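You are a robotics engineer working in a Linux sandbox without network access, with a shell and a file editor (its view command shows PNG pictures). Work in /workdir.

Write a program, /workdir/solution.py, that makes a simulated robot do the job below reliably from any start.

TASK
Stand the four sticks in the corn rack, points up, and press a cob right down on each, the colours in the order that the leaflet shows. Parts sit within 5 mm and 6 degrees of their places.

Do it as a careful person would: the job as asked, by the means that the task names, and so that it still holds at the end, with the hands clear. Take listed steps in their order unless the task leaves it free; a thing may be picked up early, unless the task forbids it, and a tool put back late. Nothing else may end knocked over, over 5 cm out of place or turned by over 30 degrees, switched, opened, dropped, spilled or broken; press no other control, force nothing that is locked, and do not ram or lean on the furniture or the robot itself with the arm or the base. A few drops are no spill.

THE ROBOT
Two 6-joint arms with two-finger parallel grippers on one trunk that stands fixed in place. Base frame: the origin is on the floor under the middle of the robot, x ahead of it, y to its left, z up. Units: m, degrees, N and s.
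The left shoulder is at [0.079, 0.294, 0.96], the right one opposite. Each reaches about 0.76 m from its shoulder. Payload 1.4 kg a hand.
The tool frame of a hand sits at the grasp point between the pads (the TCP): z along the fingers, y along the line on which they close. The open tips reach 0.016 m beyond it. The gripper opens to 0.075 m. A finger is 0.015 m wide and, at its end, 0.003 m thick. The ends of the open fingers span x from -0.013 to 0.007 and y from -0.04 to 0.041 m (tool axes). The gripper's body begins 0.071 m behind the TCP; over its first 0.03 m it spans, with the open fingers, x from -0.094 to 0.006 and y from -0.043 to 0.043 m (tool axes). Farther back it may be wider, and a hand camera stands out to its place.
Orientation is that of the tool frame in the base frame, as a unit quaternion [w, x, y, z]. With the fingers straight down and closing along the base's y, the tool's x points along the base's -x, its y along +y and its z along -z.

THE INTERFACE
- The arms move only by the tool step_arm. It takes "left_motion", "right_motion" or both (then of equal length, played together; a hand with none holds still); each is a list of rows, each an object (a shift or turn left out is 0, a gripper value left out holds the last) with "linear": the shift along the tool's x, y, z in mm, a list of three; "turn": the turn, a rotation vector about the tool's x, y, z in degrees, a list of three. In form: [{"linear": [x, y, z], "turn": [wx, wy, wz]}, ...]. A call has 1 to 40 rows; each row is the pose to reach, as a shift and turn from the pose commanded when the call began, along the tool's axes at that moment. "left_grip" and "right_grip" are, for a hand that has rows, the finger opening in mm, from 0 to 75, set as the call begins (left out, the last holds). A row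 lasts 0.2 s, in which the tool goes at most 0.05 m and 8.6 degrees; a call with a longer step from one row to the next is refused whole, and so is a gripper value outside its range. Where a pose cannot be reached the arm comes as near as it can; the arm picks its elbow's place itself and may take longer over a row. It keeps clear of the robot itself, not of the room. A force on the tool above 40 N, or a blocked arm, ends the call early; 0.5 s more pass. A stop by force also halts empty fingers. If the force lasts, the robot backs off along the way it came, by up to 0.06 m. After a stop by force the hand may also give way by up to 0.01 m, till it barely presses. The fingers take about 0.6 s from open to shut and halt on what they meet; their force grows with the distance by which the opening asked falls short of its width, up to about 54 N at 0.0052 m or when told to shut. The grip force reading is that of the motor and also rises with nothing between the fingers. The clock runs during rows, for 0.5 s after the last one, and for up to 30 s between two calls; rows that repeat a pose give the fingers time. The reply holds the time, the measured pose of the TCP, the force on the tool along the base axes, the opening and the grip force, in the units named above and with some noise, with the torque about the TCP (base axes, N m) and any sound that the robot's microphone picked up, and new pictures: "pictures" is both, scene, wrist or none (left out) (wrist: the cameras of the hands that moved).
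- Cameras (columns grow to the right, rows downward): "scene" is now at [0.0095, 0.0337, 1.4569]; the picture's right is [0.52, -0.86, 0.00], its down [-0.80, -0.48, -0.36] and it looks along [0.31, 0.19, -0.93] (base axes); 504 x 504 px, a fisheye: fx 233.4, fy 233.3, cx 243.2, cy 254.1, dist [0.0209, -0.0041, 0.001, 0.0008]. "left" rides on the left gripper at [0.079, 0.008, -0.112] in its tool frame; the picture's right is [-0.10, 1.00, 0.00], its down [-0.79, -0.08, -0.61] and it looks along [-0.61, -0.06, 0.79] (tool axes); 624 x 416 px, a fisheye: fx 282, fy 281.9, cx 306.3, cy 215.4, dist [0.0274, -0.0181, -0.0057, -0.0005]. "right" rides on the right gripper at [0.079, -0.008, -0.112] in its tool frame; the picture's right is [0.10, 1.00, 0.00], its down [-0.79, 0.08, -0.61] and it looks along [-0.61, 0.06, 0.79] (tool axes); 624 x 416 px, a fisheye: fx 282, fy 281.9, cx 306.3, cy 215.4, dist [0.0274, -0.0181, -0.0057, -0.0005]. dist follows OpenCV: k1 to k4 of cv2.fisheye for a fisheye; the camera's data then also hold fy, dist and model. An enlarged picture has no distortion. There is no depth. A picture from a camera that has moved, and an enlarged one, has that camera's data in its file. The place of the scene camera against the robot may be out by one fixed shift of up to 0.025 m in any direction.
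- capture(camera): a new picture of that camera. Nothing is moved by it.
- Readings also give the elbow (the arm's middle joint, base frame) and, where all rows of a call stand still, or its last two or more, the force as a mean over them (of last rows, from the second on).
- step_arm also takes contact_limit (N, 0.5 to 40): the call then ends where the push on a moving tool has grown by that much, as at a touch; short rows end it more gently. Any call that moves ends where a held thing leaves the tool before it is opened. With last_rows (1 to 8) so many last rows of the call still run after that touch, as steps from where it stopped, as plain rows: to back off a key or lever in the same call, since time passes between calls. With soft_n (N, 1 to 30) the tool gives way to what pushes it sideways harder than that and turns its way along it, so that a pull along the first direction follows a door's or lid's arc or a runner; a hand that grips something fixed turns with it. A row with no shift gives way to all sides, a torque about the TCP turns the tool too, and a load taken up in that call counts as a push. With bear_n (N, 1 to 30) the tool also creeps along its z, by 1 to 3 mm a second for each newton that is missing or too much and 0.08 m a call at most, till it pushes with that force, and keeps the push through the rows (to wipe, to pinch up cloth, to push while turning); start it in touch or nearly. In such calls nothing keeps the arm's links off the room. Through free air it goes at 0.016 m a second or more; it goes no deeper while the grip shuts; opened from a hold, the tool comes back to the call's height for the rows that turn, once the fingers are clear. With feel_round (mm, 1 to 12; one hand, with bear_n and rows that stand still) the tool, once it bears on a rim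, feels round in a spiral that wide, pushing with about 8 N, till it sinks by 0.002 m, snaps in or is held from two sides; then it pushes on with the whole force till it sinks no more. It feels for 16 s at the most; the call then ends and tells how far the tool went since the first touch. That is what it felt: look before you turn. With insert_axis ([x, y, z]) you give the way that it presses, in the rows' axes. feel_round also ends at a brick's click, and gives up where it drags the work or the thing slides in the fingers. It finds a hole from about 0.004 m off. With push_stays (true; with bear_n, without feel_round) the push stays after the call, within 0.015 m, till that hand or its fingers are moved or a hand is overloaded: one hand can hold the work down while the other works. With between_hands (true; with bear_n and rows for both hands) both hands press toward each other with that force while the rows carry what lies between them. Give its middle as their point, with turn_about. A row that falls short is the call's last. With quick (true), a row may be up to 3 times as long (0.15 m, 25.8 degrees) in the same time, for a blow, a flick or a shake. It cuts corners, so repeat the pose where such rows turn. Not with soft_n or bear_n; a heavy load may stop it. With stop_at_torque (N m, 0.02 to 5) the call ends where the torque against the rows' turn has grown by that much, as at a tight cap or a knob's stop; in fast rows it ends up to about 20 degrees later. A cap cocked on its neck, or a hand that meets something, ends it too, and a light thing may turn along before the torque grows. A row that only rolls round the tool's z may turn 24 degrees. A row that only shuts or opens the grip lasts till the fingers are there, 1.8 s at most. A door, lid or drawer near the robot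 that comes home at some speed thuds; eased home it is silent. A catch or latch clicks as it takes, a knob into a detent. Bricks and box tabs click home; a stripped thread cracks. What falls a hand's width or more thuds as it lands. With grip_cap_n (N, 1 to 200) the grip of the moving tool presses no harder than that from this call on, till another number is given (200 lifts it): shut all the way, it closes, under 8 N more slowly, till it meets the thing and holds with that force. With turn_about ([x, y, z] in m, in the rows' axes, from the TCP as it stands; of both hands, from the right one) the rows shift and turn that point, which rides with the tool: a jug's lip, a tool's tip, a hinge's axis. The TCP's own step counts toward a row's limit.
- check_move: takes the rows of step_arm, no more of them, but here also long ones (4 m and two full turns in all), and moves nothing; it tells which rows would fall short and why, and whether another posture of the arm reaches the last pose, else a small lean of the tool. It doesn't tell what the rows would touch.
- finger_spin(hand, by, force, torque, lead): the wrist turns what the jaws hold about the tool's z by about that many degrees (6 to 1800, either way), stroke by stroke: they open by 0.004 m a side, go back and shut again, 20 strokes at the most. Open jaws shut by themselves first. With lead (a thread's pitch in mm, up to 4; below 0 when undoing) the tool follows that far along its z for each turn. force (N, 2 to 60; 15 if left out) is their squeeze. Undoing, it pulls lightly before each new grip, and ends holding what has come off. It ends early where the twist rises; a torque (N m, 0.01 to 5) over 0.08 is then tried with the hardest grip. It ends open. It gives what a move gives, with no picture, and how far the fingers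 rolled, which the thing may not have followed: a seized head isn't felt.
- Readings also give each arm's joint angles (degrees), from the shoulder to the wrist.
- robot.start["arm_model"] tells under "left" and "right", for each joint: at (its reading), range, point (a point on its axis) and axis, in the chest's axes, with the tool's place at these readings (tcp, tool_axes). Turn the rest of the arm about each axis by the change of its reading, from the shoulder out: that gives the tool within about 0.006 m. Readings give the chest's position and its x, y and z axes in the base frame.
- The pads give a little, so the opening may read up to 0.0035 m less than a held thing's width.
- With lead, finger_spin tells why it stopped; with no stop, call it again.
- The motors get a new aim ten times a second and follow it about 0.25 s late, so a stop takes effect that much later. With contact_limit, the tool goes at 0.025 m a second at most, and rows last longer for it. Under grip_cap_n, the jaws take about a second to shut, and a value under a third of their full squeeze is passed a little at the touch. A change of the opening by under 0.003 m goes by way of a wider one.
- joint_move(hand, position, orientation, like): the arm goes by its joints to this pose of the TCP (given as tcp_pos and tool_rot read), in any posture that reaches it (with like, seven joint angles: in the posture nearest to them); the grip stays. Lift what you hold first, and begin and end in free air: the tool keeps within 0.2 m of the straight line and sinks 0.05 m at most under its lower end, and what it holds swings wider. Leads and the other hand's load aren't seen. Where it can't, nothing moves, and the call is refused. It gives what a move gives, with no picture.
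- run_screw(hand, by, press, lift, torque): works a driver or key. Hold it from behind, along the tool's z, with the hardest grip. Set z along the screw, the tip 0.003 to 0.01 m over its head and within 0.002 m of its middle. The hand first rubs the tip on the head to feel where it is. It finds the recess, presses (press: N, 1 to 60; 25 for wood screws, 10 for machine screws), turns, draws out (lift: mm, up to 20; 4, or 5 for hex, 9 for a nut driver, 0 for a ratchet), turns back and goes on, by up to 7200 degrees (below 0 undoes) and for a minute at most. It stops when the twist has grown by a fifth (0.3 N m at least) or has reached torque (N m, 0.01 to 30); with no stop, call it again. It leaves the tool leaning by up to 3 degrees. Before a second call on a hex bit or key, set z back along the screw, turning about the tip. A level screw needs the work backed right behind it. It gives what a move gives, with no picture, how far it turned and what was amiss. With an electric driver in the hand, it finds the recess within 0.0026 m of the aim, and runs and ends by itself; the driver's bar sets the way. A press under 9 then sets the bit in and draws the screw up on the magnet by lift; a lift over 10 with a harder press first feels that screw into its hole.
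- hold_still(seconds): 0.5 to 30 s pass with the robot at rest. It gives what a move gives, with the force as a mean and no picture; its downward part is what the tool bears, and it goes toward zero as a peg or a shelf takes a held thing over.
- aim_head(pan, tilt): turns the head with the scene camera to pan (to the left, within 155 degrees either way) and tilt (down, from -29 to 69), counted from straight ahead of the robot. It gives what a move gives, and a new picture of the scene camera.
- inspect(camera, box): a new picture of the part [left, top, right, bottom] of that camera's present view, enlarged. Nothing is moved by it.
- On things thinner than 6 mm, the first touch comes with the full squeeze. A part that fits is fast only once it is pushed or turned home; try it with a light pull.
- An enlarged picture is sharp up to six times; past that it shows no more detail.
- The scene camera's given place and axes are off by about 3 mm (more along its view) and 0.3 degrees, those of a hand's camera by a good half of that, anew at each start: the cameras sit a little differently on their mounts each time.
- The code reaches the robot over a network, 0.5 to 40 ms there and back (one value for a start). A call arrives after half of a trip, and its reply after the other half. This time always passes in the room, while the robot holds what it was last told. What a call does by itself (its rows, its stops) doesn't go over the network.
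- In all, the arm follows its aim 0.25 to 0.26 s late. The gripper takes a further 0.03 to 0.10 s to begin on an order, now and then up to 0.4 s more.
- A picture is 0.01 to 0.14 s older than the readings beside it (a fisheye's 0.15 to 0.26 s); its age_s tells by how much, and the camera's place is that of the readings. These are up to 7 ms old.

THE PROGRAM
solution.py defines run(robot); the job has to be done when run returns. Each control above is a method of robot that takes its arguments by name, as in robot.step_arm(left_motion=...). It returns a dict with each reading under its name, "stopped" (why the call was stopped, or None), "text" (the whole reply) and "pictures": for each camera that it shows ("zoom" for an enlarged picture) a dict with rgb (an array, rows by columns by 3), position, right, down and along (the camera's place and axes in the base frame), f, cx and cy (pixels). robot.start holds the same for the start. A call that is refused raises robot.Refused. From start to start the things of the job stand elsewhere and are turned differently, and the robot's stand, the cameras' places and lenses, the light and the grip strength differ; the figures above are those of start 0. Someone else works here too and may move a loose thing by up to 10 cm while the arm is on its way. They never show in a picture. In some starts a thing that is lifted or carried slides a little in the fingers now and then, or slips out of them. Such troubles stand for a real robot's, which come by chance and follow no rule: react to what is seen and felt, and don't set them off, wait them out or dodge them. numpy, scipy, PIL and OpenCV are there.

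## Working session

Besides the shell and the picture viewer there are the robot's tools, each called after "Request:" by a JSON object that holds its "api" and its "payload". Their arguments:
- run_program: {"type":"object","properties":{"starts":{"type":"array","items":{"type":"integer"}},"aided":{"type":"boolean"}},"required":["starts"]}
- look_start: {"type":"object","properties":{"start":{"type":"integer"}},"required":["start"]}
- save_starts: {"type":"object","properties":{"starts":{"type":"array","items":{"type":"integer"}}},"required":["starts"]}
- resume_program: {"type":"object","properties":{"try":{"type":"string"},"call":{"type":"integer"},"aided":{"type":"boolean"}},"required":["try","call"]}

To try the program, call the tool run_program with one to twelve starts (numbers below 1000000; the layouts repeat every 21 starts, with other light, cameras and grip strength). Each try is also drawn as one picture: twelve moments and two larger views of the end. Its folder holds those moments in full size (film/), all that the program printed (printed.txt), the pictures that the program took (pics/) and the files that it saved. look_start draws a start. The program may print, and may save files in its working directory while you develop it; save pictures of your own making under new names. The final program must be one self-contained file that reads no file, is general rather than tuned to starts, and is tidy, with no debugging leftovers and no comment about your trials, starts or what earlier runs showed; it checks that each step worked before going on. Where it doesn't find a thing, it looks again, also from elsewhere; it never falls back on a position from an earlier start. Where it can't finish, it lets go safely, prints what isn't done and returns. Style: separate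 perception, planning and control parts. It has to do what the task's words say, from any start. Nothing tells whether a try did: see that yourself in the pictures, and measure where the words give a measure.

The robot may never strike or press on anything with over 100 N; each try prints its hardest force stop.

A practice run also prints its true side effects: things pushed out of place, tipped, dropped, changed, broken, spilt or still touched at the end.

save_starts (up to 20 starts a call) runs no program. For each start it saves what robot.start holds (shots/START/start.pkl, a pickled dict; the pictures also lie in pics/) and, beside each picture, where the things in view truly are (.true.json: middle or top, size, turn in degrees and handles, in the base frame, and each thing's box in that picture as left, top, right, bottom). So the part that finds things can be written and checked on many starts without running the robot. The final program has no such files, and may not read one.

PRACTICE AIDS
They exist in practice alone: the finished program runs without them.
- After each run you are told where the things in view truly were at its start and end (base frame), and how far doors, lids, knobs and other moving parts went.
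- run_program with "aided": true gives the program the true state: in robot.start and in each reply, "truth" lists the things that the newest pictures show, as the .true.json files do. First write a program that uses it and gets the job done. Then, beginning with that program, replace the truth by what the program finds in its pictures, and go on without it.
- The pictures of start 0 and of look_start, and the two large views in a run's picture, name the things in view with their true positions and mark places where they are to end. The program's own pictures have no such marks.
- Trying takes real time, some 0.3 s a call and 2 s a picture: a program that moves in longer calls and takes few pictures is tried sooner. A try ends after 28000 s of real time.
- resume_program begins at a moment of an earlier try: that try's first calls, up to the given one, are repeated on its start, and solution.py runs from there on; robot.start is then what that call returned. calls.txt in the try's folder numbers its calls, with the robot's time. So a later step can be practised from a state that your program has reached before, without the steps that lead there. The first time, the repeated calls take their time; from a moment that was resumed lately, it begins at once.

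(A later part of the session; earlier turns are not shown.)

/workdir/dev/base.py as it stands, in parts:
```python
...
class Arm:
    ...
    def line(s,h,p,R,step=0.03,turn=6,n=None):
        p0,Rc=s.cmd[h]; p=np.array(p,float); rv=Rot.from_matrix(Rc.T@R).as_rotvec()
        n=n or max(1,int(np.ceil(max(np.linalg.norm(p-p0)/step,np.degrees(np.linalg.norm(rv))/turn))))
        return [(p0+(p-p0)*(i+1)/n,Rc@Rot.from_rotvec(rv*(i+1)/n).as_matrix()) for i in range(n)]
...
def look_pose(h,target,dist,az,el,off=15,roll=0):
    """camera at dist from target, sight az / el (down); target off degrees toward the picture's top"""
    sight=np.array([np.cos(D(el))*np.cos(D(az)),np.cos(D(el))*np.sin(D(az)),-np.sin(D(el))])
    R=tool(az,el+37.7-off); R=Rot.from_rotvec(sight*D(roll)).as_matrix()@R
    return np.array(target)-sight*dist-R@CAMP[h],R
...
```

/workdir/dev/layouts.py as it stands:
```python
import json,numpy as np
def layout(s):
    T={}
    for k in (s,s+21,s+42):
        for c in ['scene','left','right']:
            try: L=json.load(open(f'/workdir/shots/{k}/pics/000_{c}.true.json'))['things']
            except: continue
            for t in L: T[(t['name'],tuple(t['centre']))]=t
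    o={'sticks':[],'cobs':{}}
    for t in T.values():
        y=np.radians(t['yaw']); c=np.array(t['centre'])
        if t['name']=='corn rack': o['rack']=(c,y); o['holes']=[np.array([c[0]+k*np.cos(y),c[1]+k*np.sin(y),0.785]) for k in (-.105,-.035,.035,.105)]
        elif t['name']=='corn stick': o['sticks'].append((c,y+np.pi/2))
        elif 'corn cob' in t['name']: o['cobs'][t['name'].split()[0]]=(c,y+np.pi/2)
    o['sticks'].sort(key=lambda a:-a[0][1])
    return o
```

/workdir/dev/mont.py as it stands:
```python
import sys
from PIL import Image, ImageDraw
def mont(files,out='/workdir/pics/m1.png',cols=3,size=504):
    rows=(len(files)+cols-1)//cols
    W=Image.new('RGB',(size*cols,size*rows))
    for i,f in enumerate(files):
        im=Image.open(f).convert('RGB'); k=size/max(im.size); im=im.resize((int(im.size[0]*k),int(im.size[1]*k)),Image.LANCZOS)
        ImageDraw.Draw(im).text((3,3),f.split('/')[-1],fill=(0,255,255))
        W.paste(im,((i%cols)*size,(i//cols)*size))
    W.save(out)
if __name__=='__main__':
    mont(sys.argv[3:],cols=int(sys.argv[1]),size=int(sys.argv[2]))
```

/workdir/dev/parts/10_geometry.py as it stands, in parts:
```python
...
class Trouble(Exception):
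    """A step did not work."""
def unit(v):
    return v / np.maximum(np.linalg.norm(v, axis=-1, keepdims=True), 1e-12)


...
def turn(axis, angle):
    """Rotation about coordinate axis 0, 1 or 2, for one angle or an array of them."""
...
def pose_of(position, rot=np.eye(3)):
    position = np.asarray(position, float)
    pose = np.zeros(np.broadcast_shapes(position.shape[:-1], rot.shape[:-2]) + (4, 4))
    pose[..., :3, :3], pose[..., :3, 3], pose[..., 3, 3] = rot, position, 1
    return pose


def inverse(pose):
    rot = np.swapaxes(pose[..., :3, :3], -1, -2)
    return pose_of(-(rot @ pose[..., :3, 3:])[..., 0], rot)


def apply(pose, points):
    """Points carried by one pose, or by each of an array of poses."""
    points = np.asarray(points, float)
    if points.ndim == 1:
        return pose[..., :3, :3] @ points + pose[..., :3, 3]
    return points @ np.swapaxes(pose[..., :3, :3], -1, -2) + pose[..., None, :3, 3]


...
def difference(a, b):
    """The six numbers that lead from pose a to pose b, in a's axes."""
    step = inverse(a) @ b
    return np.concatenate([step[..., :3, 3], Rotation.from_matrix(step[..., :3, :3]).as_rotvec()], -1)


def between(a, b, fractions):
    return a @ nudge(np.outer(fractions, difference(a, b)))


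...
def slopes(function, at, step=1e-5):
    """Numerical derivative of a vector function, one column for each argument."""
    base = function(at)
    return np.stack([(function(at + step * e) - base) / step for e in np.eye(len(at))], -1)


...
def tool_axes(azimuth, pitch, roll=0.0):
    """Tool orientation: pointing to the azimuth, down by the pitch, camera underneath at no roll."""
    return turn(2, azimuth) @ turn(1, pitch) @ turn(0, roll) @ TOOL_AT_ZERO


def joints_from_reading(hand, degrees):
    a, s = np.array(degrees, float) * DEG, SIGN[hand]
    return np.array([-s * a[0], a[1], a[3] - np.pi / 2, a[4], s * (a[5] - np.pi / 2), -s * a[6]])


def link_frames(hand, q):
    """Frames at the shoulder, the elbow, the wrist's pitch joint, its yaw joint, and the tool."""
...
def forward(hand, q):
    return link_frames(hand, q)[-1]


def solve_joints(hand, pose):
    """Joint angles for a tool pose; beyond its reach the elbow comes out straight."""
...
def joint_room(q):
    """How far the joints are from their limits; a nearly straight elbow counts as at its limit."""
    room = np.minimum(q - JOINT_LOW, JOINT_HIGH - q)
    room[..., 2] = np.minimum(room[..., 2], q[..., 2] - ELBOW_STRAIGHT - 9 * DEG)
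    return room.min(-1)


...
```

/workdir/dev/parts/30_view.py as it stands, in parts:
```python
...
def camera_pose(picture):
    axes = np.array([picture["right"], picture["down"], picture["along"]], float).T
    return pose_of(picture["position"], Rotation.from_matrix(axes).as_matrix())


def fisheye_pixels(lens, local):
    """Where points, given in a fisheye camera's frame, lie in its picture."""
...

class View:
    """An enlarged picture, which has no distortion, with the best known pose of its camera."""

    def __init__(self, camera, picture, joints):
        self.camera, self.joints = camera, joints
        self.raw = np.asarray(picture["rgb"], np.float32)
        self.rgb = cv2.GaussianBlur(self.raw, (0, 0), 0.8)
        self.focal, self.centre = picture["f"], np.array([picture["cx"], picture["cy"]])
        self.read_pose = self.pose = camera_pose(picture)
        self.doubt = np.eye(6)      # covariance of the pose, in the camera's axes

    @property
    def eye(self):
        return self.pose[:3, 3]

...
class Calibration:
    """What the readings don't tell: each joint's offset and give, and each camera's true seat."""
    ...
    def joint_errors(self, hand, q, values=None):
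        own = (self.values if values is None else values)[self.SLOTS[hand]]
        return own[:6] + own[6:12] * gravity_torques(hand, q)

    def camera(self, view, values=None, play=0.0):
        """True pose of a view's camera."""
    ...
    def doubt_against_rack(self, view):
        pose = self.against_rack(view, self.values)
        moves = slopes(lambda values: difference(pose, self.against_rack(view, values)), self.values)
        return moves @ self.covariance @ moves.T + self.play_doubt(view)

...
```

View /workdir/start0/pics/000_scene.png

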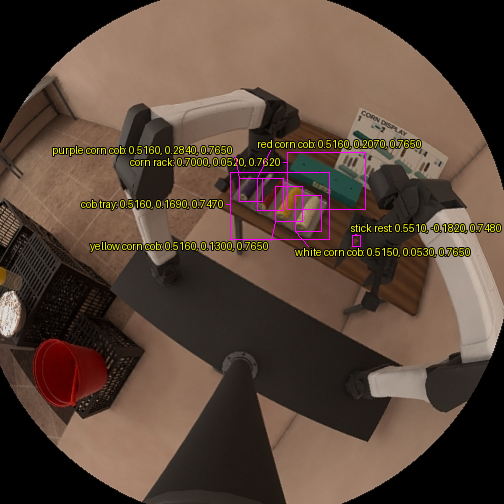

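```bash
cd /workdir/dev; python3 -c "
from layouts import *
np.set_printoptions(precision=3,suppress=True,linewidth=200)
for s in range(21):
    o=layout(s)
    print(s,'rack',o.get('rack',[None,0])[0],round(np.degrees(o.get('rack',[0,0])[1])),'| sticks',len(o['sticks']),[a[0][:2] for a in o['sticks'][::3]],round(np.degrees(o['sticks'][0][1])) if o['sticks'] else '','| cobs',[(k[0],v[0][:2]) for k,v in o['cobs'].items() if k[0] in 'pw'],round(np.degrees(list(o['cobs'].values())[0][1])))
" | sed 's/array//g'; cat feas.py; python3 mont.py 3 500 ../runs/008_start0/pics/*zoom.png; ls ../runs/008_start0/pics/ ../runs/006_start6/pics | head -100
```

```text
0 rack [0.7   0.052 0.762] -90 | sticks 4 [([ 0.555, -0.131]), ([ 0.552, -0.233])] -1 | cobs [('p', ([0.516, 0.284])), ('w', ([0.515, 0.053]))] 0
1 rack [0.587 0.151 0.762] -91 | sticks 4 [([ 0.507, -0.093]), ([ 0.551, -0.185])] 26 | cobs [('p', ([0.404, 0.348])), ('w', ([0.411, 0.117]))] 2
2 rack [0.584 0.101 0.762] -88 | sticks 4 [([ 0.516, -0.116]), ([ 0.465, -0.205])] -30 | cobs [('p', ([0.41 , 0.352])), ('w', ([0.408, 0.121]))] 0
3 rack [0.75  0.08  0.762] -90 | sticks 4 [([ 0.536, -0.105]), ([ 0.557, -0.205])] 12 | cobs [('p', ([0.554, 0.266])), ('w', ([0.578, 0.036]))] 6
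4 rack [0.699 0.168 0.762] -90 | sticks 4 [([ 0.561, -0.087]), ([ 0.532, -0.185])] -16 | cobs [('p', ([0.51 , 0.329])), ('w', ([0.518, 0.098]))] 2
5 rack [0.721 0.19  0.762] 166 | sticks 4 [([ 0.439, -0.013]), ([ 0.446, -0.114])] 4 | cobs [('p', ([0.446, 0.349])), ('w', ([0.45 , 0.118]))] 1
6 rack [0.7   0.03  0.762] -90 | sticks 4 [([ 0.475, -0.125]), ([ 0.457, -0.225])] -10 | cobs [('p', ([0.531, 0.234])), ('w', ([0.523, 0.003]))] -2
7 rack [0.582 0.124 0.762] -84 | sticks 4 [([ 0.408, -0.084]), ([ 0.439, -0.181])] 18 | cobs [('p', ([0.394, 0.336])), ('w', ([0.397, 0.105]))] 1
8 rack [0.638 0.178 0.762] -85 | sticks 4 [([ 0.465, -0.06 ]), ([ 0.463, -0.162])] -1 | cobs [('p', ([0.45 , 0.357])), ('w', ([0.445, 0.126]))] -1
9 rack [ 0.743 -0.081  0.762] -89 | sticks 4 [([ 0.555, -0.226]), ([ 0.524, -0.323])] -17 | cobs [('p', ([0.558, 0.149])), ('w', ([ 0.564, -0.082]))] 1
10 rack [ 0.7   -0.041  0.762] -89 | sticks 4 [([ 0.549, -0.209]), ([ 0.573, -0.309])] 13 | cobs [('p', ([0.519, 0.166])), ('w', ([ 0.527, -0.065]))] 2
11 rack [0.6   0.13  0.762] -90 | sticks 4 [([ 0.463, -0.05 ]), ([ 0.457, -0.151])] -3 | cobs [('p', ([0.428, 0.345])), ('w', ([0.404, 0.115]))] -6
12 rack [0.7   0.03  0.762] -90 | sticks 4 [([ 0.559, -0.146]), ([ 0.573, -0.247])] 8 | cobs [('p', ([0.5  , 0.209])), ('w', ([ 0.529, -0.02 ]))] 7
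13 rack [0.7   0.13  0.762] -90 | sticks 4 [([ 0.537, -0.104]), ([ 0.573, -0.2  ])] 21 | cobs [('p', ([0.527, 0.32 ])), ('w', ([0.511, 0.09 ]))] -4
14 rack [0.591 0.176 0.762] -89 | sticks 4 [([ 0.463, -0.018]), ([ 0.482, -0.119])] 11 | cobs [('p', ([0.401, 0.332])), ('w', ([0.406, 0.101]))] 1
15 rack [0.599 0.12  0.762] -90 | sticks 4 [([ 0.52 , -0.068]), ([ 0.52, -0.17])] 0 | cobs [('p', ([0.423, 0.343])), ('w', ([0.4  , 0.113]))] -6
16 rack [0.638 0.124 0.762] -92 | sticks 4 [([ 0.498, -0.029]), ([ 0.441, -0.114])] -34 | cobs [('p', ([0.463, 0.339])), ('w', ([0.465, 0.108]))] 0
17 rack [0.7   0.03  0.762] -90 | sticks 4 [([ 0.548, -0.166]), ([ 0.546, -0.267])] -1 | cobs [('p', ([0.508, 0.236])), ('w', ([0.523, 0.006]))] 4
18 rack [0.746 0.072 0.762] -88 | sticks 4 [([ 0.506, -0.07 ]), ([ 0.565, -0.153])] 36 | cobs [('p', ([0.566, 0.28 ])), ('w', ([0.558, 0.049]))] -2
19 rack [0.7   0.03  0.762] -90 | sticks 4 [([ 0.536, -0.136]), ([ 0.505, -0.233])] -17 | cobs [('p', ([0.523, 0.242])), ('w', ([0.522, 0.011]))] 0
20 rack [0.747 0.092 0.762] -92 | sticks 4 [([ 0.554, -0.063]), ([ 0.52 , -0.159])] -20 | cobs [('p', ([0.571, 0.293])), ('w', ([0.547, 0.063]))] -6
from base import *
from layouts import layout
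def ok(h,p,R,m=0.008):
    q,r,l=ik(h,p,R); return r>m and l>4
def minb(h,c,az,off,side=(0,)):
    p=c+off*np.array([np.cos(az),np.sin(az),0])
    for b in range(-35,61,1):
        for sd in side:
            if ok(h,p,rz(az)@rx(D(sd))@tool(0,90-b)): return b
    return 99
def maxa(h,p):
    az=np.degrees(np.arctan2(p[1]-0.3*SIDE[h],p[0]-0.06))
    for a in range(50,-21,-1):
        if ok(h,p,tool(az,a)): return a
    return -99
for s in range(21):
    L=layout(s)
    print(f'{s:2d} holeL',[maxa('left',p+[0,0,0.09]) for p in L['holes']],'holeR',[maxa('right',p+[0,0,0.09]) for p in L['holes']],
     'stR pt',[minb('right',c,a,0.03) for c,a in L['sticks']],'butt',[minb('right',c,a,-0.04) for c,a in L['sticks']],
     'cobL',[minb('left',*L['cobs'][k],0,(-10,0,10)) for k in ('purple','red','yellow','white')],'cobR',[minb('right',*L['cobs'][k],0,(-10,0,10)) for k in ('purple','red','yellow','white')])
../runs/006_start6/pics:
000_left.json
000_left.png
000_right.json
000_right.png
000_scene.json
000_scene.png
003_scene.json
003_scene.png
004_zoom.json
004_zoom.png
005_zoom.json
005_zoom.png
007_right.json
007_right.png
008_zoom.json
008_zoom.png
011_zoom.json
011_zoom.png
013_zoom.json
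013_zoom.png
016_zoom.json
016_zoom.png
018_zoom.json
018_zoom.png
020_zoom.json
020_zoom.png
023_zoom.json
023_zoom.png
025_zoom.json
025_zoom.png
027_zoom.json
027_zoom.png
030_zoom.json
030_zoom.png
032_zoom.json
032_zoom.png
034_zoom.json
034_zoom.png
037_zoom.json
037_zoom.png
039_zoom.json
039_zoom.png
041_zoom.json
041_zoom.png
044_zoom.json
044_zoom.png
046_zoom.json
046_zoom.png
048_zoom.json
048_zoom.png
051_zoom.json
051_zoom.png
053_zoom.json
053_zoom.png
056_zoom.json
056_zoom.png
058_zoom.json
058_zoom.png
060_zoom.json
060_zoom.png
063_zoom.json
063_zoom.png
065_zoom.json
065_zoom.png
067_zoom.json
067_zoom.png
070_zoom.json
070_zoom.png
072_zoom.json
072_zoom.png
075_zoom.json
075_zoom.png
077_zoom.json
077_zoom.png
079_zoom.json
079_zoom.png
082_zoom.json
082_zoom.png
084_zoom.json
084_zoom.png
086_zoom.json
086_zoom.png
090_zoom.json
090_zoom.png
093_zoom.json
093_zoom.png
095_zoom.json
095_zoom.png
097_zoom.json
097_zoom.png
100_zoom.json
100_zoom.png
102_zoom.json
102_zoom.png
104_zoom.json
104_zoom.png
107_zoom.json
107_zoom.png
109_zoom.json
```

View /workdir/pics/m1.png

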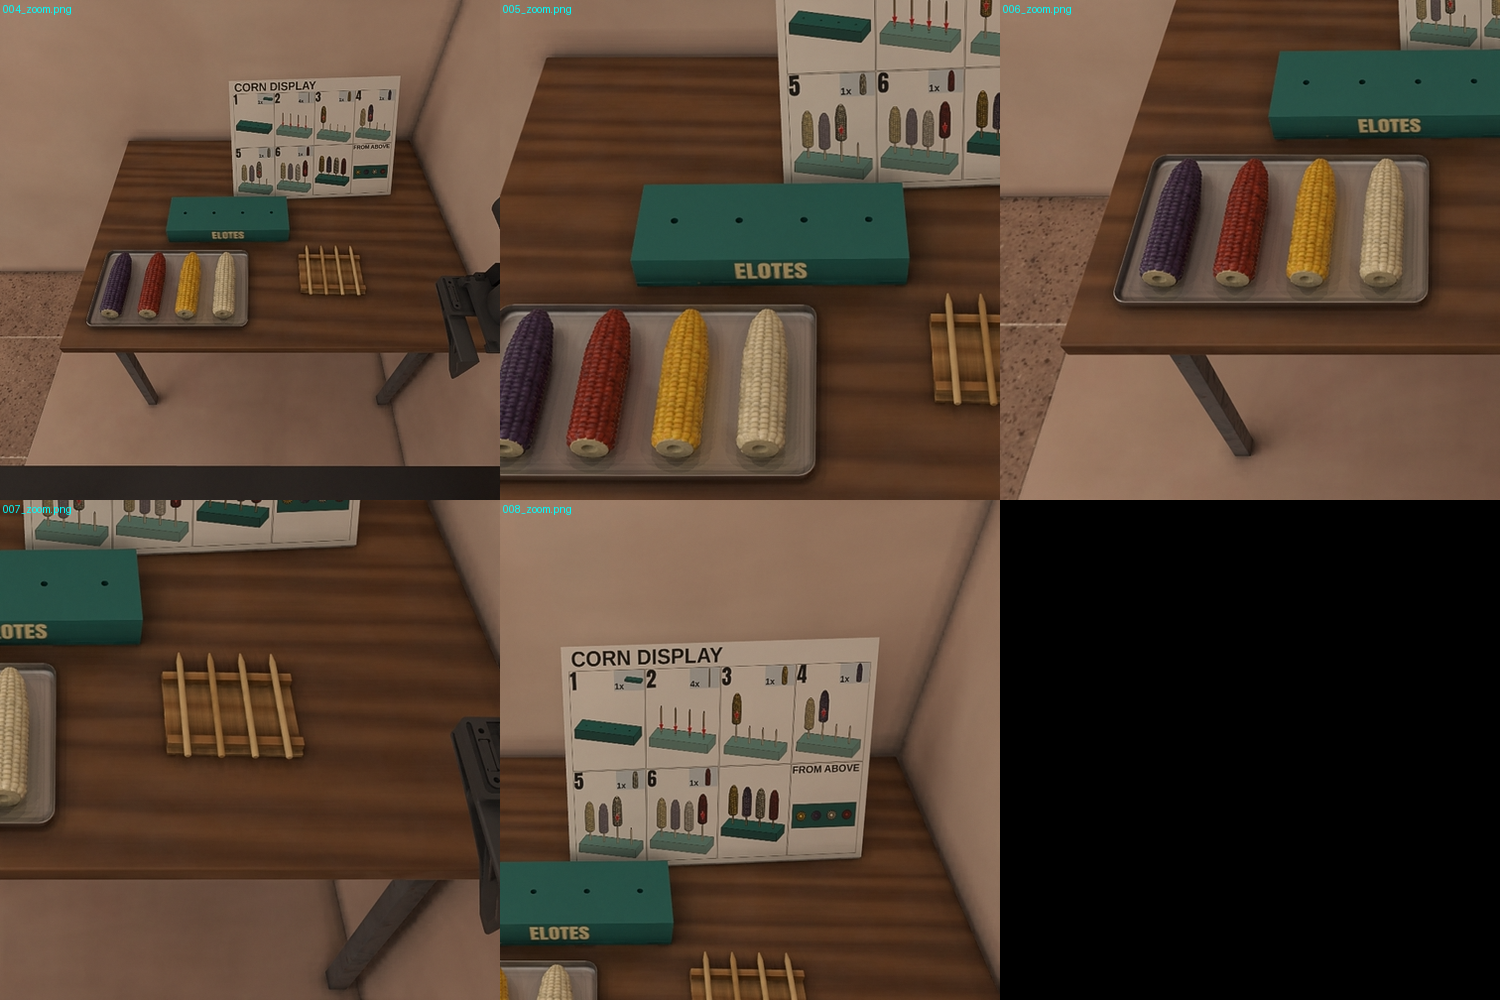

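```bash
cd /workdir/dev; python3 - <<'E'
import pickle,numpy as np
r=pickle.load(open('../shots/7/start.pkl','rb'))
for k,v in r.items():
    if k not in('pictures','text','arm_model','truth'): print(k,v)
p=r['pictures']['left']; print({k:(v if k!='rgb' else v.shape) for k,v in p.items()})
log=pickle.load(open('../runs/006_start6/log.pkl','rb')); e=log[3]; print({k:(v if k!='rgb' else v.shape) for k,v in e['pic'].items()}); print(e['r']['text'])
E
python3 mont.py 4 380 ../runs/008_start{1,2,3,5,9,10,18,20}/pics/004_zoom.png
```

```text
stopped None
time_s 0.0
left_tcp_pos [0.3211, 0.2316, 1.0029]
left_tool_rot [0.004, 0.001, 1.0, 0.002]
left_force [-0.6, 0.1, 0.7]
left_torque [-0.02, 0.02, -0.03]
left_gripper_width 0.0752
left_grasp_force 0.2
left_joint angles [12.8, 8.6, 0.0, 90.1, 80.9, 90.3, 12.7]
left_elbow [0.1202, 0.2879, 1.2216]
right_tcp_pos [0.2701, -0.0441, 0.9732]
right_tool_rot [0.004, -0.001, 1.0, 0.002]
right_force [0.1, 0.2, -0.8]
right_torque [-0.01, 0.02, -0.02]
right_gripper_width 0.0751
right_grasp_force 0.0
right_joint angles [45.3, 19.2, 0.0, 83.5, 76.8, 90.2, 45.2]
right_elbow [0.1377, -0.2227, 1.2099]
chest position [-0.0002, -0.0001, 0.96]
chest axes [[1.0, -0.0004, 0.0], [0.0004, 1.0, 0.0], [0.0, 0.0, 1.0]]
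head pan, tilt [-3.4, 44.4]
{'position': array([0.2405, 0.2396, 1.1137]), 'right': array([0.1001, 0.995 , 0.0045]), 'down': array([ 0.7806, -0.0814,  0.6197]), 'along': array([ 0.617 , -0.0585, -0.7849]), 'f': 282.0, 'cx': 306.3, 'cy': 215.4, 'fy': 281.9, 'dist': array([ 0.0274, -0.0181, -0.0057, -0.0005]), 'model': 'fisheye', 'age_s': 0.242, 'rgb': (416, 624, 3)}
{'position': array([ 0.3906, -0.1519,  1.0321]), 'right': array([-0.4137,  0.8848,  0.2144]), 'down': array([ 0.4169, -0.0253,  0.9086]), 'along': array([ 0.8094,  0.4653, -0.3584]), 'f': 547.5, 'cx': 354.3, 'cy': 506.4, 'age_s': 0.22, 'rgb': (624, 624, 3)}
time_s: 26.2
left_tcp_pos: [0.2694, 0.4002, 0.9991]
left_tool_rot: [0.081, -0.09, 0.993, 0.008]
left_force: [2.1, -0.1, 1.1]
left_mean force: [1.92, 0.44, 1.12]
left_torque: [0.04, 0.06, -0.01]
left_gripper_width: 0.0748
left_grasp_force: 0.1
left_joint angles: [-24.5, -7.6, 0.0, 106.4, 72.2, 87.8, -13.9]
left_elbow: [0.0493, 0.2946, 1.2247]
right_tcp_pos: [0.5003, -0.0874, 0.9767]
right_tool_rot: [0.227, -0.133, 0.95, 0.17]
right_force: [-0.4, -0.4, -0.5]
right_mean force: [-6.41, -1.73, -2.0]
right_torque: [0.01, -0.04, 0.0]
right_gripper_width: 0.075
right_grasp_force: 0.0
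right_joint angles: [20.7, 30.3, 0.0, 70.5, 48.7, 77.1, 8.2]
right_elbow: [0.2027, -0.2463, 1.1873]
right joints allow a turn about the tool's z of: [110.0, -130.0]
chest position: [-0.0002, -0.0001, 0.9598]
chest axes: [[1.0, 0.0, 0.0], [0.0, 1.0, 0.0], [0.0, 0.0, 1.0]]
head pan, tilt: [-0.1, 45.1]Traceback (most recent call last):
  File "/workdir/dev/mont.py", line 12, in <module>
    mont(sys.argv[3:],cols=int(sys.argv[1]),size=int(sys.argv[2]))
    ~~~~^^^^^^^^^^^^^^^^^^^^^^^^^^^^^^^^^^^^^^^^^^^^^^^^^^^^^^^^^^
  File "/workdir/dev/mont.py", line 7, in mont
    im=Image.open(f).convert('RGB'); k=size/max(im.size); im=im.resize((int(im.size[0]*k),int(im.size[1]*k)),Image.LANCZOS)
       ~~~~~~~~~~^^^
    fp = builtins.open(filename, "rb")
FileNotFoundError: [Errno 2] No such file or directory: '../runs/008_start1/pics/004_zoom.png'
```

View /workdir/pics/m1.png

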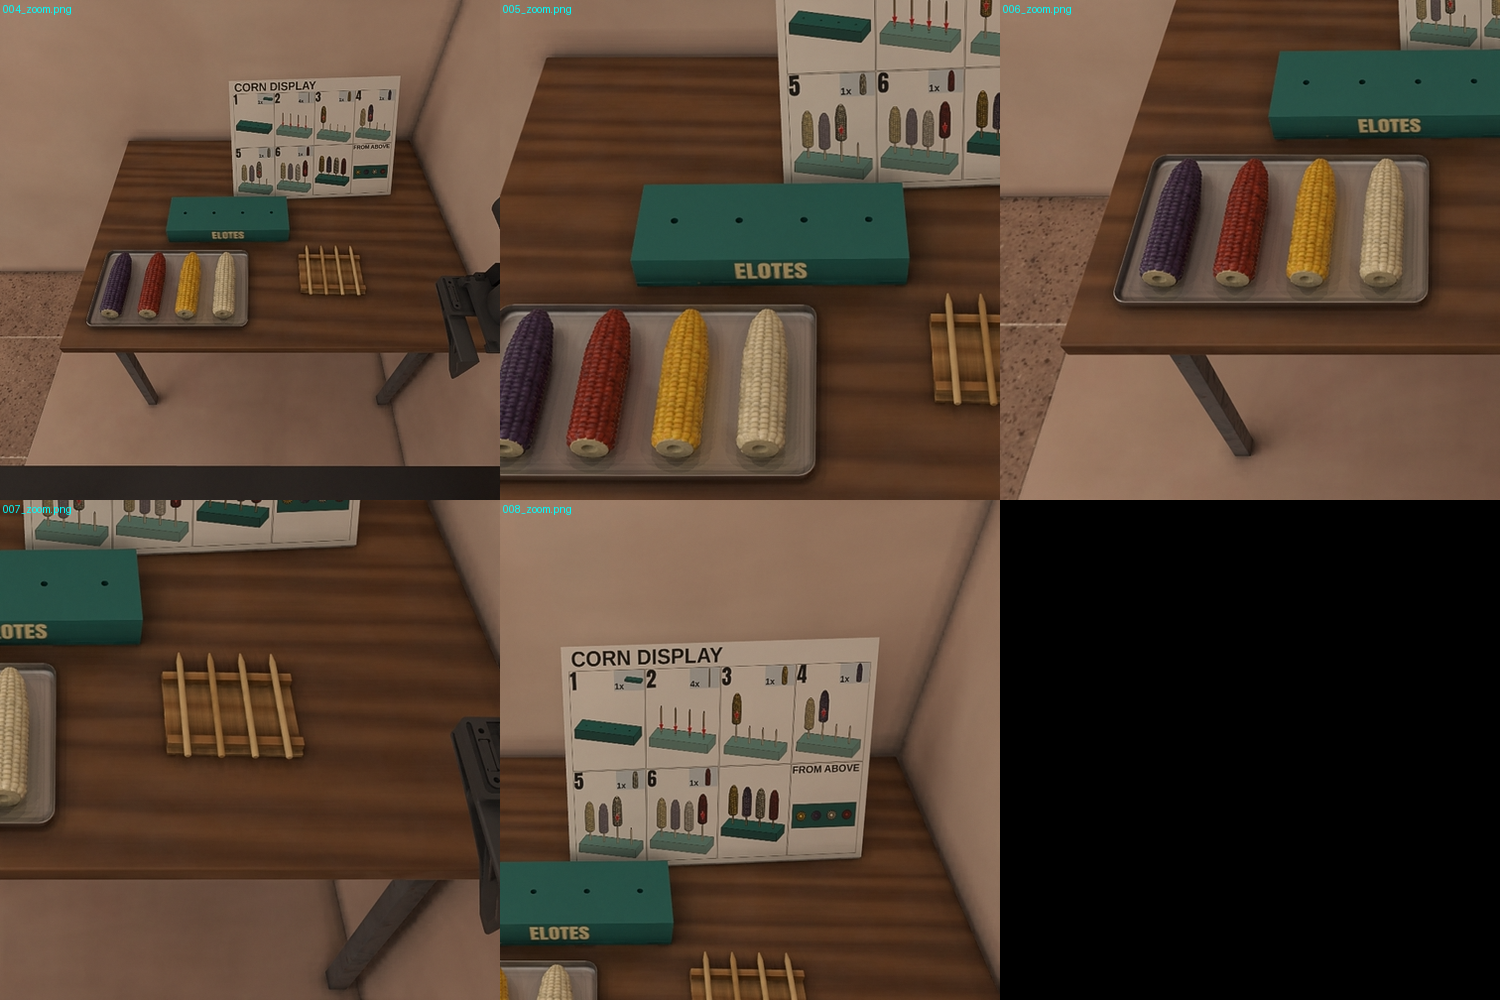

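```bash
cd /workdir/dev; F=""; for s in 1 2 3 5 9 10 18 20; do F="$F $(ls ../runs/008_start$s/pics/*zoom.png | head -1)"; done; python3 mont.py 4 400 $F
```

```text
(no output)
```

View /workdir/pics/m1.png

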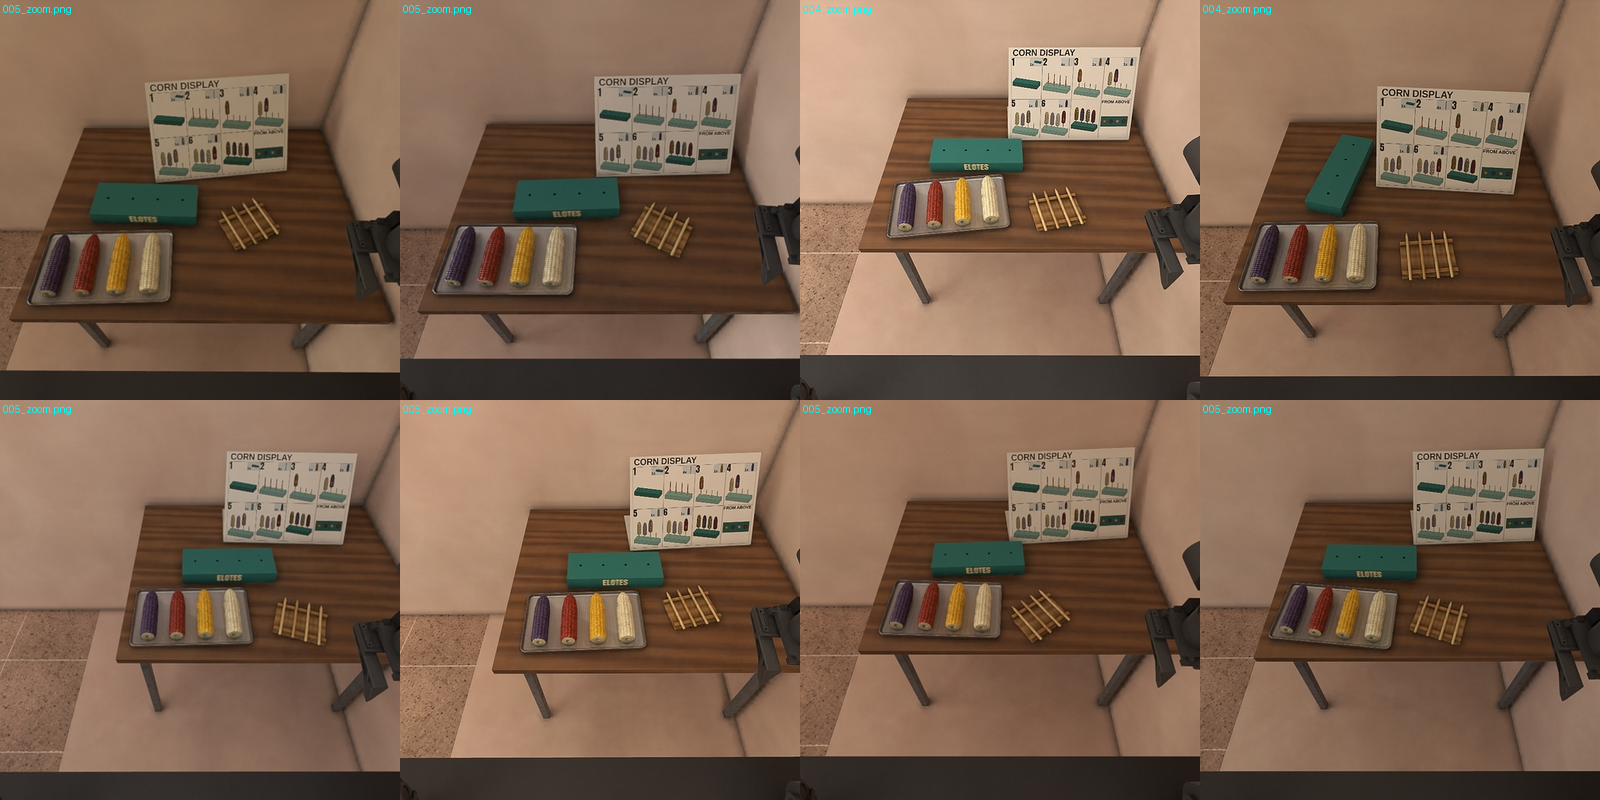

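```bash
cd /workdir/dev; cat > parts/20_things.py <<'E'
# ======================================================================================
# The things of the job
# ======================================================================================

TABLE_HEIGHT_GUESS = 0.74
CLUTTER_HEIGHT = 0.017      # the tray's rim and the stick rest stay below this

# The rack's frame lies on the table under its middle; x runs along the holes, from left
# to right for someone who faces the label.
RACK_HALF = np.array([0.145, 0.055])
RACK_HEIGHT = 0.045
RACK_CORNERS = np.array([[sx * RACK_HALF[0], sy * RACK_HALF[1], z] for z in (RACK_HEIGHT, 0.0)
                         for sx, sy in ((-1, -1), (1, -1), (1, 1), (-1, 1))])
RACK_HOLES = np.array([[x, 0.0, RACK_HEIGHT] for x in (-0.105, -0.035, 0.035, 0.105)])


@dataclass(frozen=True)
class Shape:
    """A body of revolution: its radius at some distances from its foot."""
    name: str
    heights: tuple
    radii: tuple

    @property
    def length(self):
        return self.heights[-1]

    @property
    def radius(self):
        return max(self.radii)

    def radius_at(self, heights):
        return np.interp(heights, self.heights, self.radii)


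STICK = Shape("stick", (0, 0.001, 0.118, 0.13), (0.0025, 0.0035, 0.0035, 0.0007))
COB = Shape("cob", (0, 0.006, 0.1, 0.13, 0.15), (0.017, 0.0215, 0.021, 0.016, 0.006))


@dataclass(eq=False)
class Part:
    """A stick or a cob. Its frame lies in the middle of its foot, with z toward its point."""
    shape: Shape
    pose: np.ndarray
    colour: str = ""

    def at(self, height):
        return self.pose[:3, 3] + np.multiply.outer(height, self.axis)

    @property
    def axis(self):
        return self.pose[:3, 2]

    @property
    def middle(self):
        return self.at(self.shape.length / 2)

    def __str__(self):
        return f"{self.colour} {self.shape.name}".strip()


def part_pose(foot, axis):
    """A part's frame; its x points down if the part lies, and ahead if it stands."""
    axis = unit(np.asarray(axis, float))
    across = unit(np.cross(axis, X if abs(axis[2]) > 0.9 else -Z))
    return pose_of(foot, np.stack([np.cross(across, axis), across, axis], -1))


E
cat > parts/50_room.py <<'E'
# ======================================================================================
# Planning: free space and paths
# ======================================================================================

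# Balls (x, y, z, radius) that cover the links, each in its own frame.
LINK_BALLS = [np.array(balls) for balls in (
    [[0, 0, 0.11, 0.045], [0, 0, 0.19, 0.045], [0, 0, 0.264, 0.052]],
    [[x, 0, 0.06, 0.04] for x in (0.06, 0.12, 0.18, 0.245)],
    [[0.037, 0, 0, 0.04], [0.074, 0, 0, 0.042]])]
PALM_BALLS = np.array([[x, y, -0.093, 0.03] for x in (-0.068, -0.02) for y in (-0.022, 0.022)]
                      + [[-0.044, 0, -0.13, 0.04], [0.015, 0, -0.125, 0.022], [0.05, 0, -0.125, 0.02],
                         [0.088, 0, -0.122, 0.022]])
FINGER_BALLS = np.array([[-0.035, 0.008, -0.06, 0.025], [-0.02, 0.006, -0.036, 0.018],
                         [-0.008, 0.003, -0.013, 0.012], [-0.003, 0.001, 0.007, 0.009]])
HAND_START = sum(len(balls) for balls in LINK_BALLS)
FINGERS_START = HAND_START + len(PALM_BALLS)
LOAD_START = FINGERS_START + 2 * len(FINGER_BALLS)
TRUNK = ((pose_of([-0.05, 0, 0.45]), np.array([0.17, 0.36, 0.48])),
         (pose_of([-0.03, 0, 1.2]), np.array([0.11, 0.09, 0.35])))


@dataclass
class Load:
    """A part in a hand, with its pose in the tool's frame."""
    part: Part
    seat: np.ndarray


def arm_balls(hand, q, opening, load=None):
    """Middles and radii of the balls that cover an arm and what it holds."""
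    frames = link_frames(hand, q)
    finger = FINGER_BALLS + [0, opening / 2, 0, 0]
    tool = [PALM_BALLS, finger, finger * [1, -1, 1, 1]]
    if load:
        shape = load.part.shape
        heights = np.linspace(shape.radius, shape.length - shape.radius / 2, 7)
        tool.append(np.c_[apply(load.seat, np.outer(heights, Z)), shape.radius_at(heights) + 0.001])
    groups = list(zip(frames[:3], LINK_BALLS)) + [(frames[-1], np.concatenate(tool))]
    return (np.concatenate([apply(frame, balls[:, :3]) for frame, balls in groups], -2),
            np.concatenate([balls[:, 3] for _, balls in groups]))


def gaps_between(a, b):
    """Gap from each ball of one set to the nearest ball of another."""
    return (np.linalg.norm(a[0][..., :, None, :] - b[0][..., None, :, :], axis=-1) - b[1]).min(-1) - a[1]


def distance_to_box(points, pose, half):
    beyond = np.abs((points - pose[:3, 3]) @ pose[:3, :3]) - half
    return np.linalg.norm(np.maximum(beyond, 0), axis=-1) + np.minimum(beyond.max(-1), 0)


def distance_to_part(points, part):
    shape = part.shape
    height = np.clip((points - part.pose[:3, 3]) @ part.axis, shape.radius / 2, shape.length - shape.radius / 2)
    return np.linalg.norm(points - part.at(height), axis=-1) - shape.radius_at(height)


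@dataclass
class Room:
    """What an arm has to keep clear of."""
    table: float = TABLE_HEIGHT_GUESS
    sides: tuple = (-0.4, 0.5)      # the arms stay between these values of y
    boxes: tuple = ()
    parts: tuple = ()
    other_arm: tuple = None

    def gaps(self, hand, q, opening, load=None):
        """Gap between each ball of the arm and the nearest obstacle."""
        middles, radii = arm_balls(hand, q, opening, load)
        distance = np.minimum(middles[..., 2] - self.table - CLUTTER_HEIGHT,
                              np.minimum(middles[..., 1] - self.sides[0], self.sides[1] - middles[..., 1]))
        for box in self.boxes:
            distance = np.minimum(distance, distance_to_box(middles, *box))
        for part in self.parts:
            distance = np.minimum(distance, distance_to_part(middles, part))
        gaps = distance - radii
        gaps[..., :3] = np.maximum(gaps[..., :3], 0.03)     # the upper arm can hardly get out of the way
        if self.other_arm is not None:
            gaps = np.minimum(gaps, gaps_between((middles, radii), self.other_arm))
        far = (middles[..., HAND_START:, :], radii[HAND_START:])
        own = [distance_to_box(far[0], *box) - far[1] for box in TRUNK]
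        own.append(gaps_between(far, (middles[..., :5, :], radii[:5])))
        gaps[..., HAND_START:] = np.minimum(gaps[..., HAND_START:], np.min(own, 0))
        return gaps

    def clearance(self, hand, q, opening, load=None):
        return self.gaps(hand, q, opening, load).min(-1)


def plan_path(room, hand, start, goal, opening, load=None, margin=0.025):
    """Joint waypoints from start to goal that keep clear of the room."""
    random = np.random.default_rng(0)

    def passable(ends, vias):
        """Whether the way from one end to each via is free; near the end it may be as tight as the end."""
        fractions = np.linspace(0, 1, 15)[:, None]
        q = ends + fractions * (vias[:, None] - ends)
        gaps = room.gaps(hand, q, opening, load)
        gone = np.linalg.norm(forward(hand, q)[..., :3, 3] - forward(hand, ends)[:3, 3], axis=-1)
        wanted = np.minimum(margin, room.gaps(hand, ends, opening, load) - 0.002 + 0.1 * gone[..., None])
        return (gaps >= wanted).all((1, 2))

    def cost(a, b):
        return np.linalg.norm((a - b) * [1, 1, 0.8, 0.5, 0.4, 0.3], axis=-1)

    middle = (start + goal) / 2
    if passable(start, middle[None])[0] and passable(goal, middle[None])[0]:
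        return [goal]
    leaving, arriving = [], []
    for spread in (0.15, 0.3, 0.5, 0.8):
        vias = start + random.uniform(0, 1, (400, 1)) * (goal - start) + random.normal(0, spread, (400, 6))
        vias = vias[joint_room(vias) > 3 * DEG]
        vias = vias[room.clearance(hand, vias, opening, load) > margin]
        if not len(vias):
            continue
        out, back = passable(start, vias), passable(goal, vias)
        if (out & back).any():
            vias = vias[out & back]
            return [vias[np.argmin(cost(start, vias) + cost(vias, goal))], goal]
        leaving += list(vias[out])
        arriving += list(vias[back])
    if arriving:
        arriving = np.array(arriving)
        for first in sorted(leaving, key=lambda q: cost(start, q))[:25]:
            seconds = arriving[passable(first, arriving)]
            if len(seconds):
                return [first, seconds[np.argmin(cost(first, seconds) + cost(seconds, goal))], goal]
    raise Trouble(f"no free path for the {hand} arm")


CAMERA_SEAT = {hand: np.array([0.079, 0.008 * SIGN[hand], -0.112]) for hand in HANDS}
CAMERA_TILT = 37.7 * DEG        # between the tool's z and the hand camera's axis


def viewpoint(hand, target, distance, azimuth, elevation, ahead=17 * DEG, roll=0.0):
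    """Tool pose whose camera sees the target from there, by the given angle ahead of its axis."""
    sight = tool_axes(azimuth, elevation, roll)
    rot = sight @ turn(1, CAMERA_TILT - ahead)
    return pose_of(target - sight[..., 2] * np.asarray(distance)[..., None] - rot @ CAMERA_SEAT[hand], rot)


E
cat > parts/60_body.py <<'E'
# ======================================================================================
# Control: the arms and cameras
# ======================================================================================

FRICTION_LAG = np.array([0.25, 0.95, 0.4, 0.45, 0.35, 0.33]) * DEG     # by which a joint trails its aim
WIDE_OPEN = 0.075


class Body:
    """The robot, spoken to in true poses and joint angles."""

    def __init__(self, robot):
        self.robot, self.reply = robot, robot.start
        self.calibration = Calibration()
        self.aim = {hand: self.read_joints(hand) for hand in HANDS}
        self.way = {hand: np.zeros(6) for hand in HANDS}        # in which each joint went last
        self.load = dict.fromkeys(HANDS)
        self.lenses = dict(robot.start["pictures"])
        self.mounts = {hand: inverse(self.read_pose(hand)) @ camera_pose(self.lenses[hand]) for hand in HANDS}

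    def read_pose(self, hand):
        w, x, y, z = self.reply[f"{hand}_tool_rot"]
        return pose_of(self.reply[f"{hand}_tcp_pos"], Rotation.from_quat([x, y, z, w]).as_matrix())

    def read_joints(self, hand):
        """The joint readings, sharpened by the tool's position, which is read more finely."""
        q = joints_from_reading(hand, self.reply[f"{hand}_joint angles"])
        moves = slopes(lambda q: forward(hand, q)[:3, 3], q)
        miss = self.reply[f"{hand}_tcp_pos"] - forward(hand, q)[:3, 3]
        return q + moves.T @ np.linalg.solve(moves @ moves.T + 0.06 ** 2 * np.eye(3), miss)

    def joints(self, hand):
        q = self.read_joints(hand)
        return q + self.calibration.joint_errors(hand, q)

    def pose(self, hand):
        return forward(hand, self.joints(hand))

    def opening(self, hand):
        return self.reply[f"{hand}_gripper_width"]

    def balls(self, hand):
        return arm_balls(hand, self.joints(hand), self.opening(hand), self.load[hand])

    def as_read(self, hand, q):
        return q - self.calibration.joint_errors(hand, q - self.calibration.joint_errors(hand, q))

    def play(self, hand, aims, **options):
        """Send joint aims as rows of tool poses; returns why the robot stopped early, if it did."""
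        for first in range(0, len(aims), 40):
            part = np.array(aims[first:first + 40])
            steps = difference(forward(hand, self.aim[hand]), forward(hand, part))
            rows = [{"linear": (step[:3] * 1000).tolist(), "turn": (step[3:] / DEG).tolist()} for step in steps]
            self.reply = self.robot.step_arm(**{f"{hand}_motion": rows}, **options)
            self.aim[hand] = part[-1]
            if self.reply["stopped"]:
                self.aim[hand], self.way[hand] = self.read_joints(hand), np.zeros(6)
                return self.reply["stopped"]
        return None

    def paced(self, hand, aims, stride=0.035):
        """The aims, with as many put between them as the limits of a row call for."""
        rows, last = [], self.aim[hand]
        for aim in aims:
            probe = forward(hand, np.linspace(last, aim, 9))
            steps = 8 * difference(probe[:-1], probe[1:])
            need = max(np.linalg.norm(steps[:, :3], axis=1).max() / stride,
                       np.linalg.norm(steps[:, 3:], axis=1).max() / (7 * DEG), np.abs(aim - last).max() / (6 * DEG))
            rows += list(np.linspace(last, aim, int(need) + 2)[1:])
            last = aim
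        return rows

    def leading(self, hand, waypoints):
        """Aims that make the joints pass the true waypoints in spite of their friction."""
        aims, last = [], self.read_joints(hand)
        for q in self.as_read(hand, np.array(waypoints)):
            self.way[hand] = np.where(np.abs(q - last) > 0.02 * DEG, np.sign(q - last), self.way[hand])
            aims.append(q + self.way[hand] * FRICTION_LAG)
            last = q
        return aims

    def follow(self, hand, waypoints, stride=0.035, **options):
        rows = self.paced(hand, self.leading(hand, waypoints), stride)
        return self.play(hand, rows + rows[-1:], **options)

    def glide(self, hand, pose, stride=0.02, **options):
        """Move the tool along a straight line."""
        here = self.pose(hand)
        step = difference(here, pose)
        count = int(max(np.linalg.norm(step[:3]) / (0.8 * stride), np.linalg.norm(step[3:]) / (5 * DEG))) + 1
        q = solve_joints(hand, between(here, pose, np.arange(1, count + 1) / count))
        return self.play(hand, self.paced(hand, self.leading(hand, q), 0.045), **options)

    def grip(self, hand, opening, **options):
        self.play(hand, [self.aim[hand]], **{f"{hand}_grip": 1000 * opening}, **options)

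    def turn_head(self, pan, tilt):
        self.reply = self.robot.aim_head(pan=pan / DEG, tilt=tilt / DEG)
        self.lenses["scene"] = self.reply["pictures"]["scene"]

    def place(self, view):
        view.pose, view.doubt = self.calibration.camera(view), self.calibration.doubt_against_rack(view)
        return view

    def look(self, camera, points, margin=0.2):
        """An enlarged view that shows these points with some margin, as far as the camera sees them."""
        lens = self.lenses[camera]
        if camera == "scene":
            joints, read = None, camera_pose(lens)
        else:
            self.reply = self.robot.hold_still(seconds=0.5)
            joints, read = self.read_joints(camera), self.read_pose(camera) @ self.mounts[camera]
        pixels = fisheye_pixels(lens, apply(inverse(self.calibration.camera(Eye(camera, joints, read))), points))
        size = np.array(lens["rgb"].shape[1::-1])
        half = np.clip(np.ptp(pixels, axis=0).max() * (0.5 + margin), size[0] / 12, size[1] / 2 - 1)
        middle = np.clip((pixels.min(0) + pixels.max(0)) / 2, half, size - half - 1)
        box = [int(v) for v in np.r_[middle - half, middle + half]]
        return self.place(View(camera, self.robot.inspect(camera=camera, box=box)["pictures"]["zoom"], joints))


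E
python3 - <<'E'
s=open('parts/30_view.py').read()
s=s.replace('''class View:
    """An enlarged picture, which has no distortion, with the best known pose of its camera."""

    def __init__(self, camera, picture, joints):
        self.camera, self.joints = camera, joints
''','''@dataclass(eq=False)
class Eye:
    """A camera with its pose as read, and the joint readings of the arm that carries it."""
    camera: str
    joints: np.ndarray
    read_pose: np.ndarray


class View(Eye):
    """An enlarged picture, which has no distortion, with the best known pose of its camera."""

    def __init__(self, camera, picture, joints):
        super().__init__(camera, joints, camera_pose(picture))
''').replace("self.read_pose = self.pose = camera_pose(picture)","self.pose = self.read_pose")
open('parts/30_view.py','w').write(s)
E
cat > build.sh <<'E'
#!/bin/bash
# build.sh [extra files]: parts + extras -> solution.py
cd /workdir/dev; cat parts/*.py "$@" > ../solution.py; python3 -m py_compile ../solution.py && wc -l ../solution.py
E
chmod +x build.sh
cat > lib.py <<'E'
import glob,pickle,time,json,sys,os
from PIL import Image
for f in sorted(glob.glob('/workdir/dev/parts/*.py')): exec(compile(open(f).read(),f,'exec'))
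np.set_printoptions(precision=2,suppress=True,linewidth=200)
def loadpic(f):
    j=json.load(open(f.replace('.png','.json'))); j['rgb']=np.array(Image.open(f).convert('RGB')); return j
E
python3 - <<'E'
exec(open('/workdir/dev/lib.py').read())
import base
for h in HANDS:
    p,R=base.look_pose(h,[0.7,0,0.78],0.35,20,40,17,10)
    print(difference(pose_of(p,R),viewpoint(h,np.array([0.7,0,0.78]),0.35,20*DEG,40*DEG,roll=10*DEG)))
# FK vs tcp reading residuals
for s in (6,12,17):
    log=pickle.load(open(f'../runs/006_start{s}/log.pkl','rb'))
    for h in HANDS:
        M=np.array([np.array(e['r'][h+'_tcp_pos'])-forward(h,joints_from_reading(h,e['r'][h+'_joint angles']))[:3,3] for e in log if e['h']==h])*1000
        print(s,h,M.mean(0),M.std(0))
E
```

```text
[ 0. -0.  0.  0. -0.  0.]
[ 0. -0.  0.  0. -0.  0.]
6 left [ 0.0019 -0.0679  0.0278] [0.2397 0.2764 0.3874]
6 right [0.0294 0.0123 0.0709] [0.2417 0.2002 0.3246]
12 left [-0.0246 -0.0019 -0.0219] [0.1712 0.2883 0.2455]
12 right [0.0309 0.0048 0.0566] [0.1919 0.269  0.3794]
17 left [-0.0546 -0.0276 -0.0508] [0.1835 0.2609 0.3078]
17 right [ 0.0037 -0.0252  0.0311] [0.2223 0.2722 0.4501]
```

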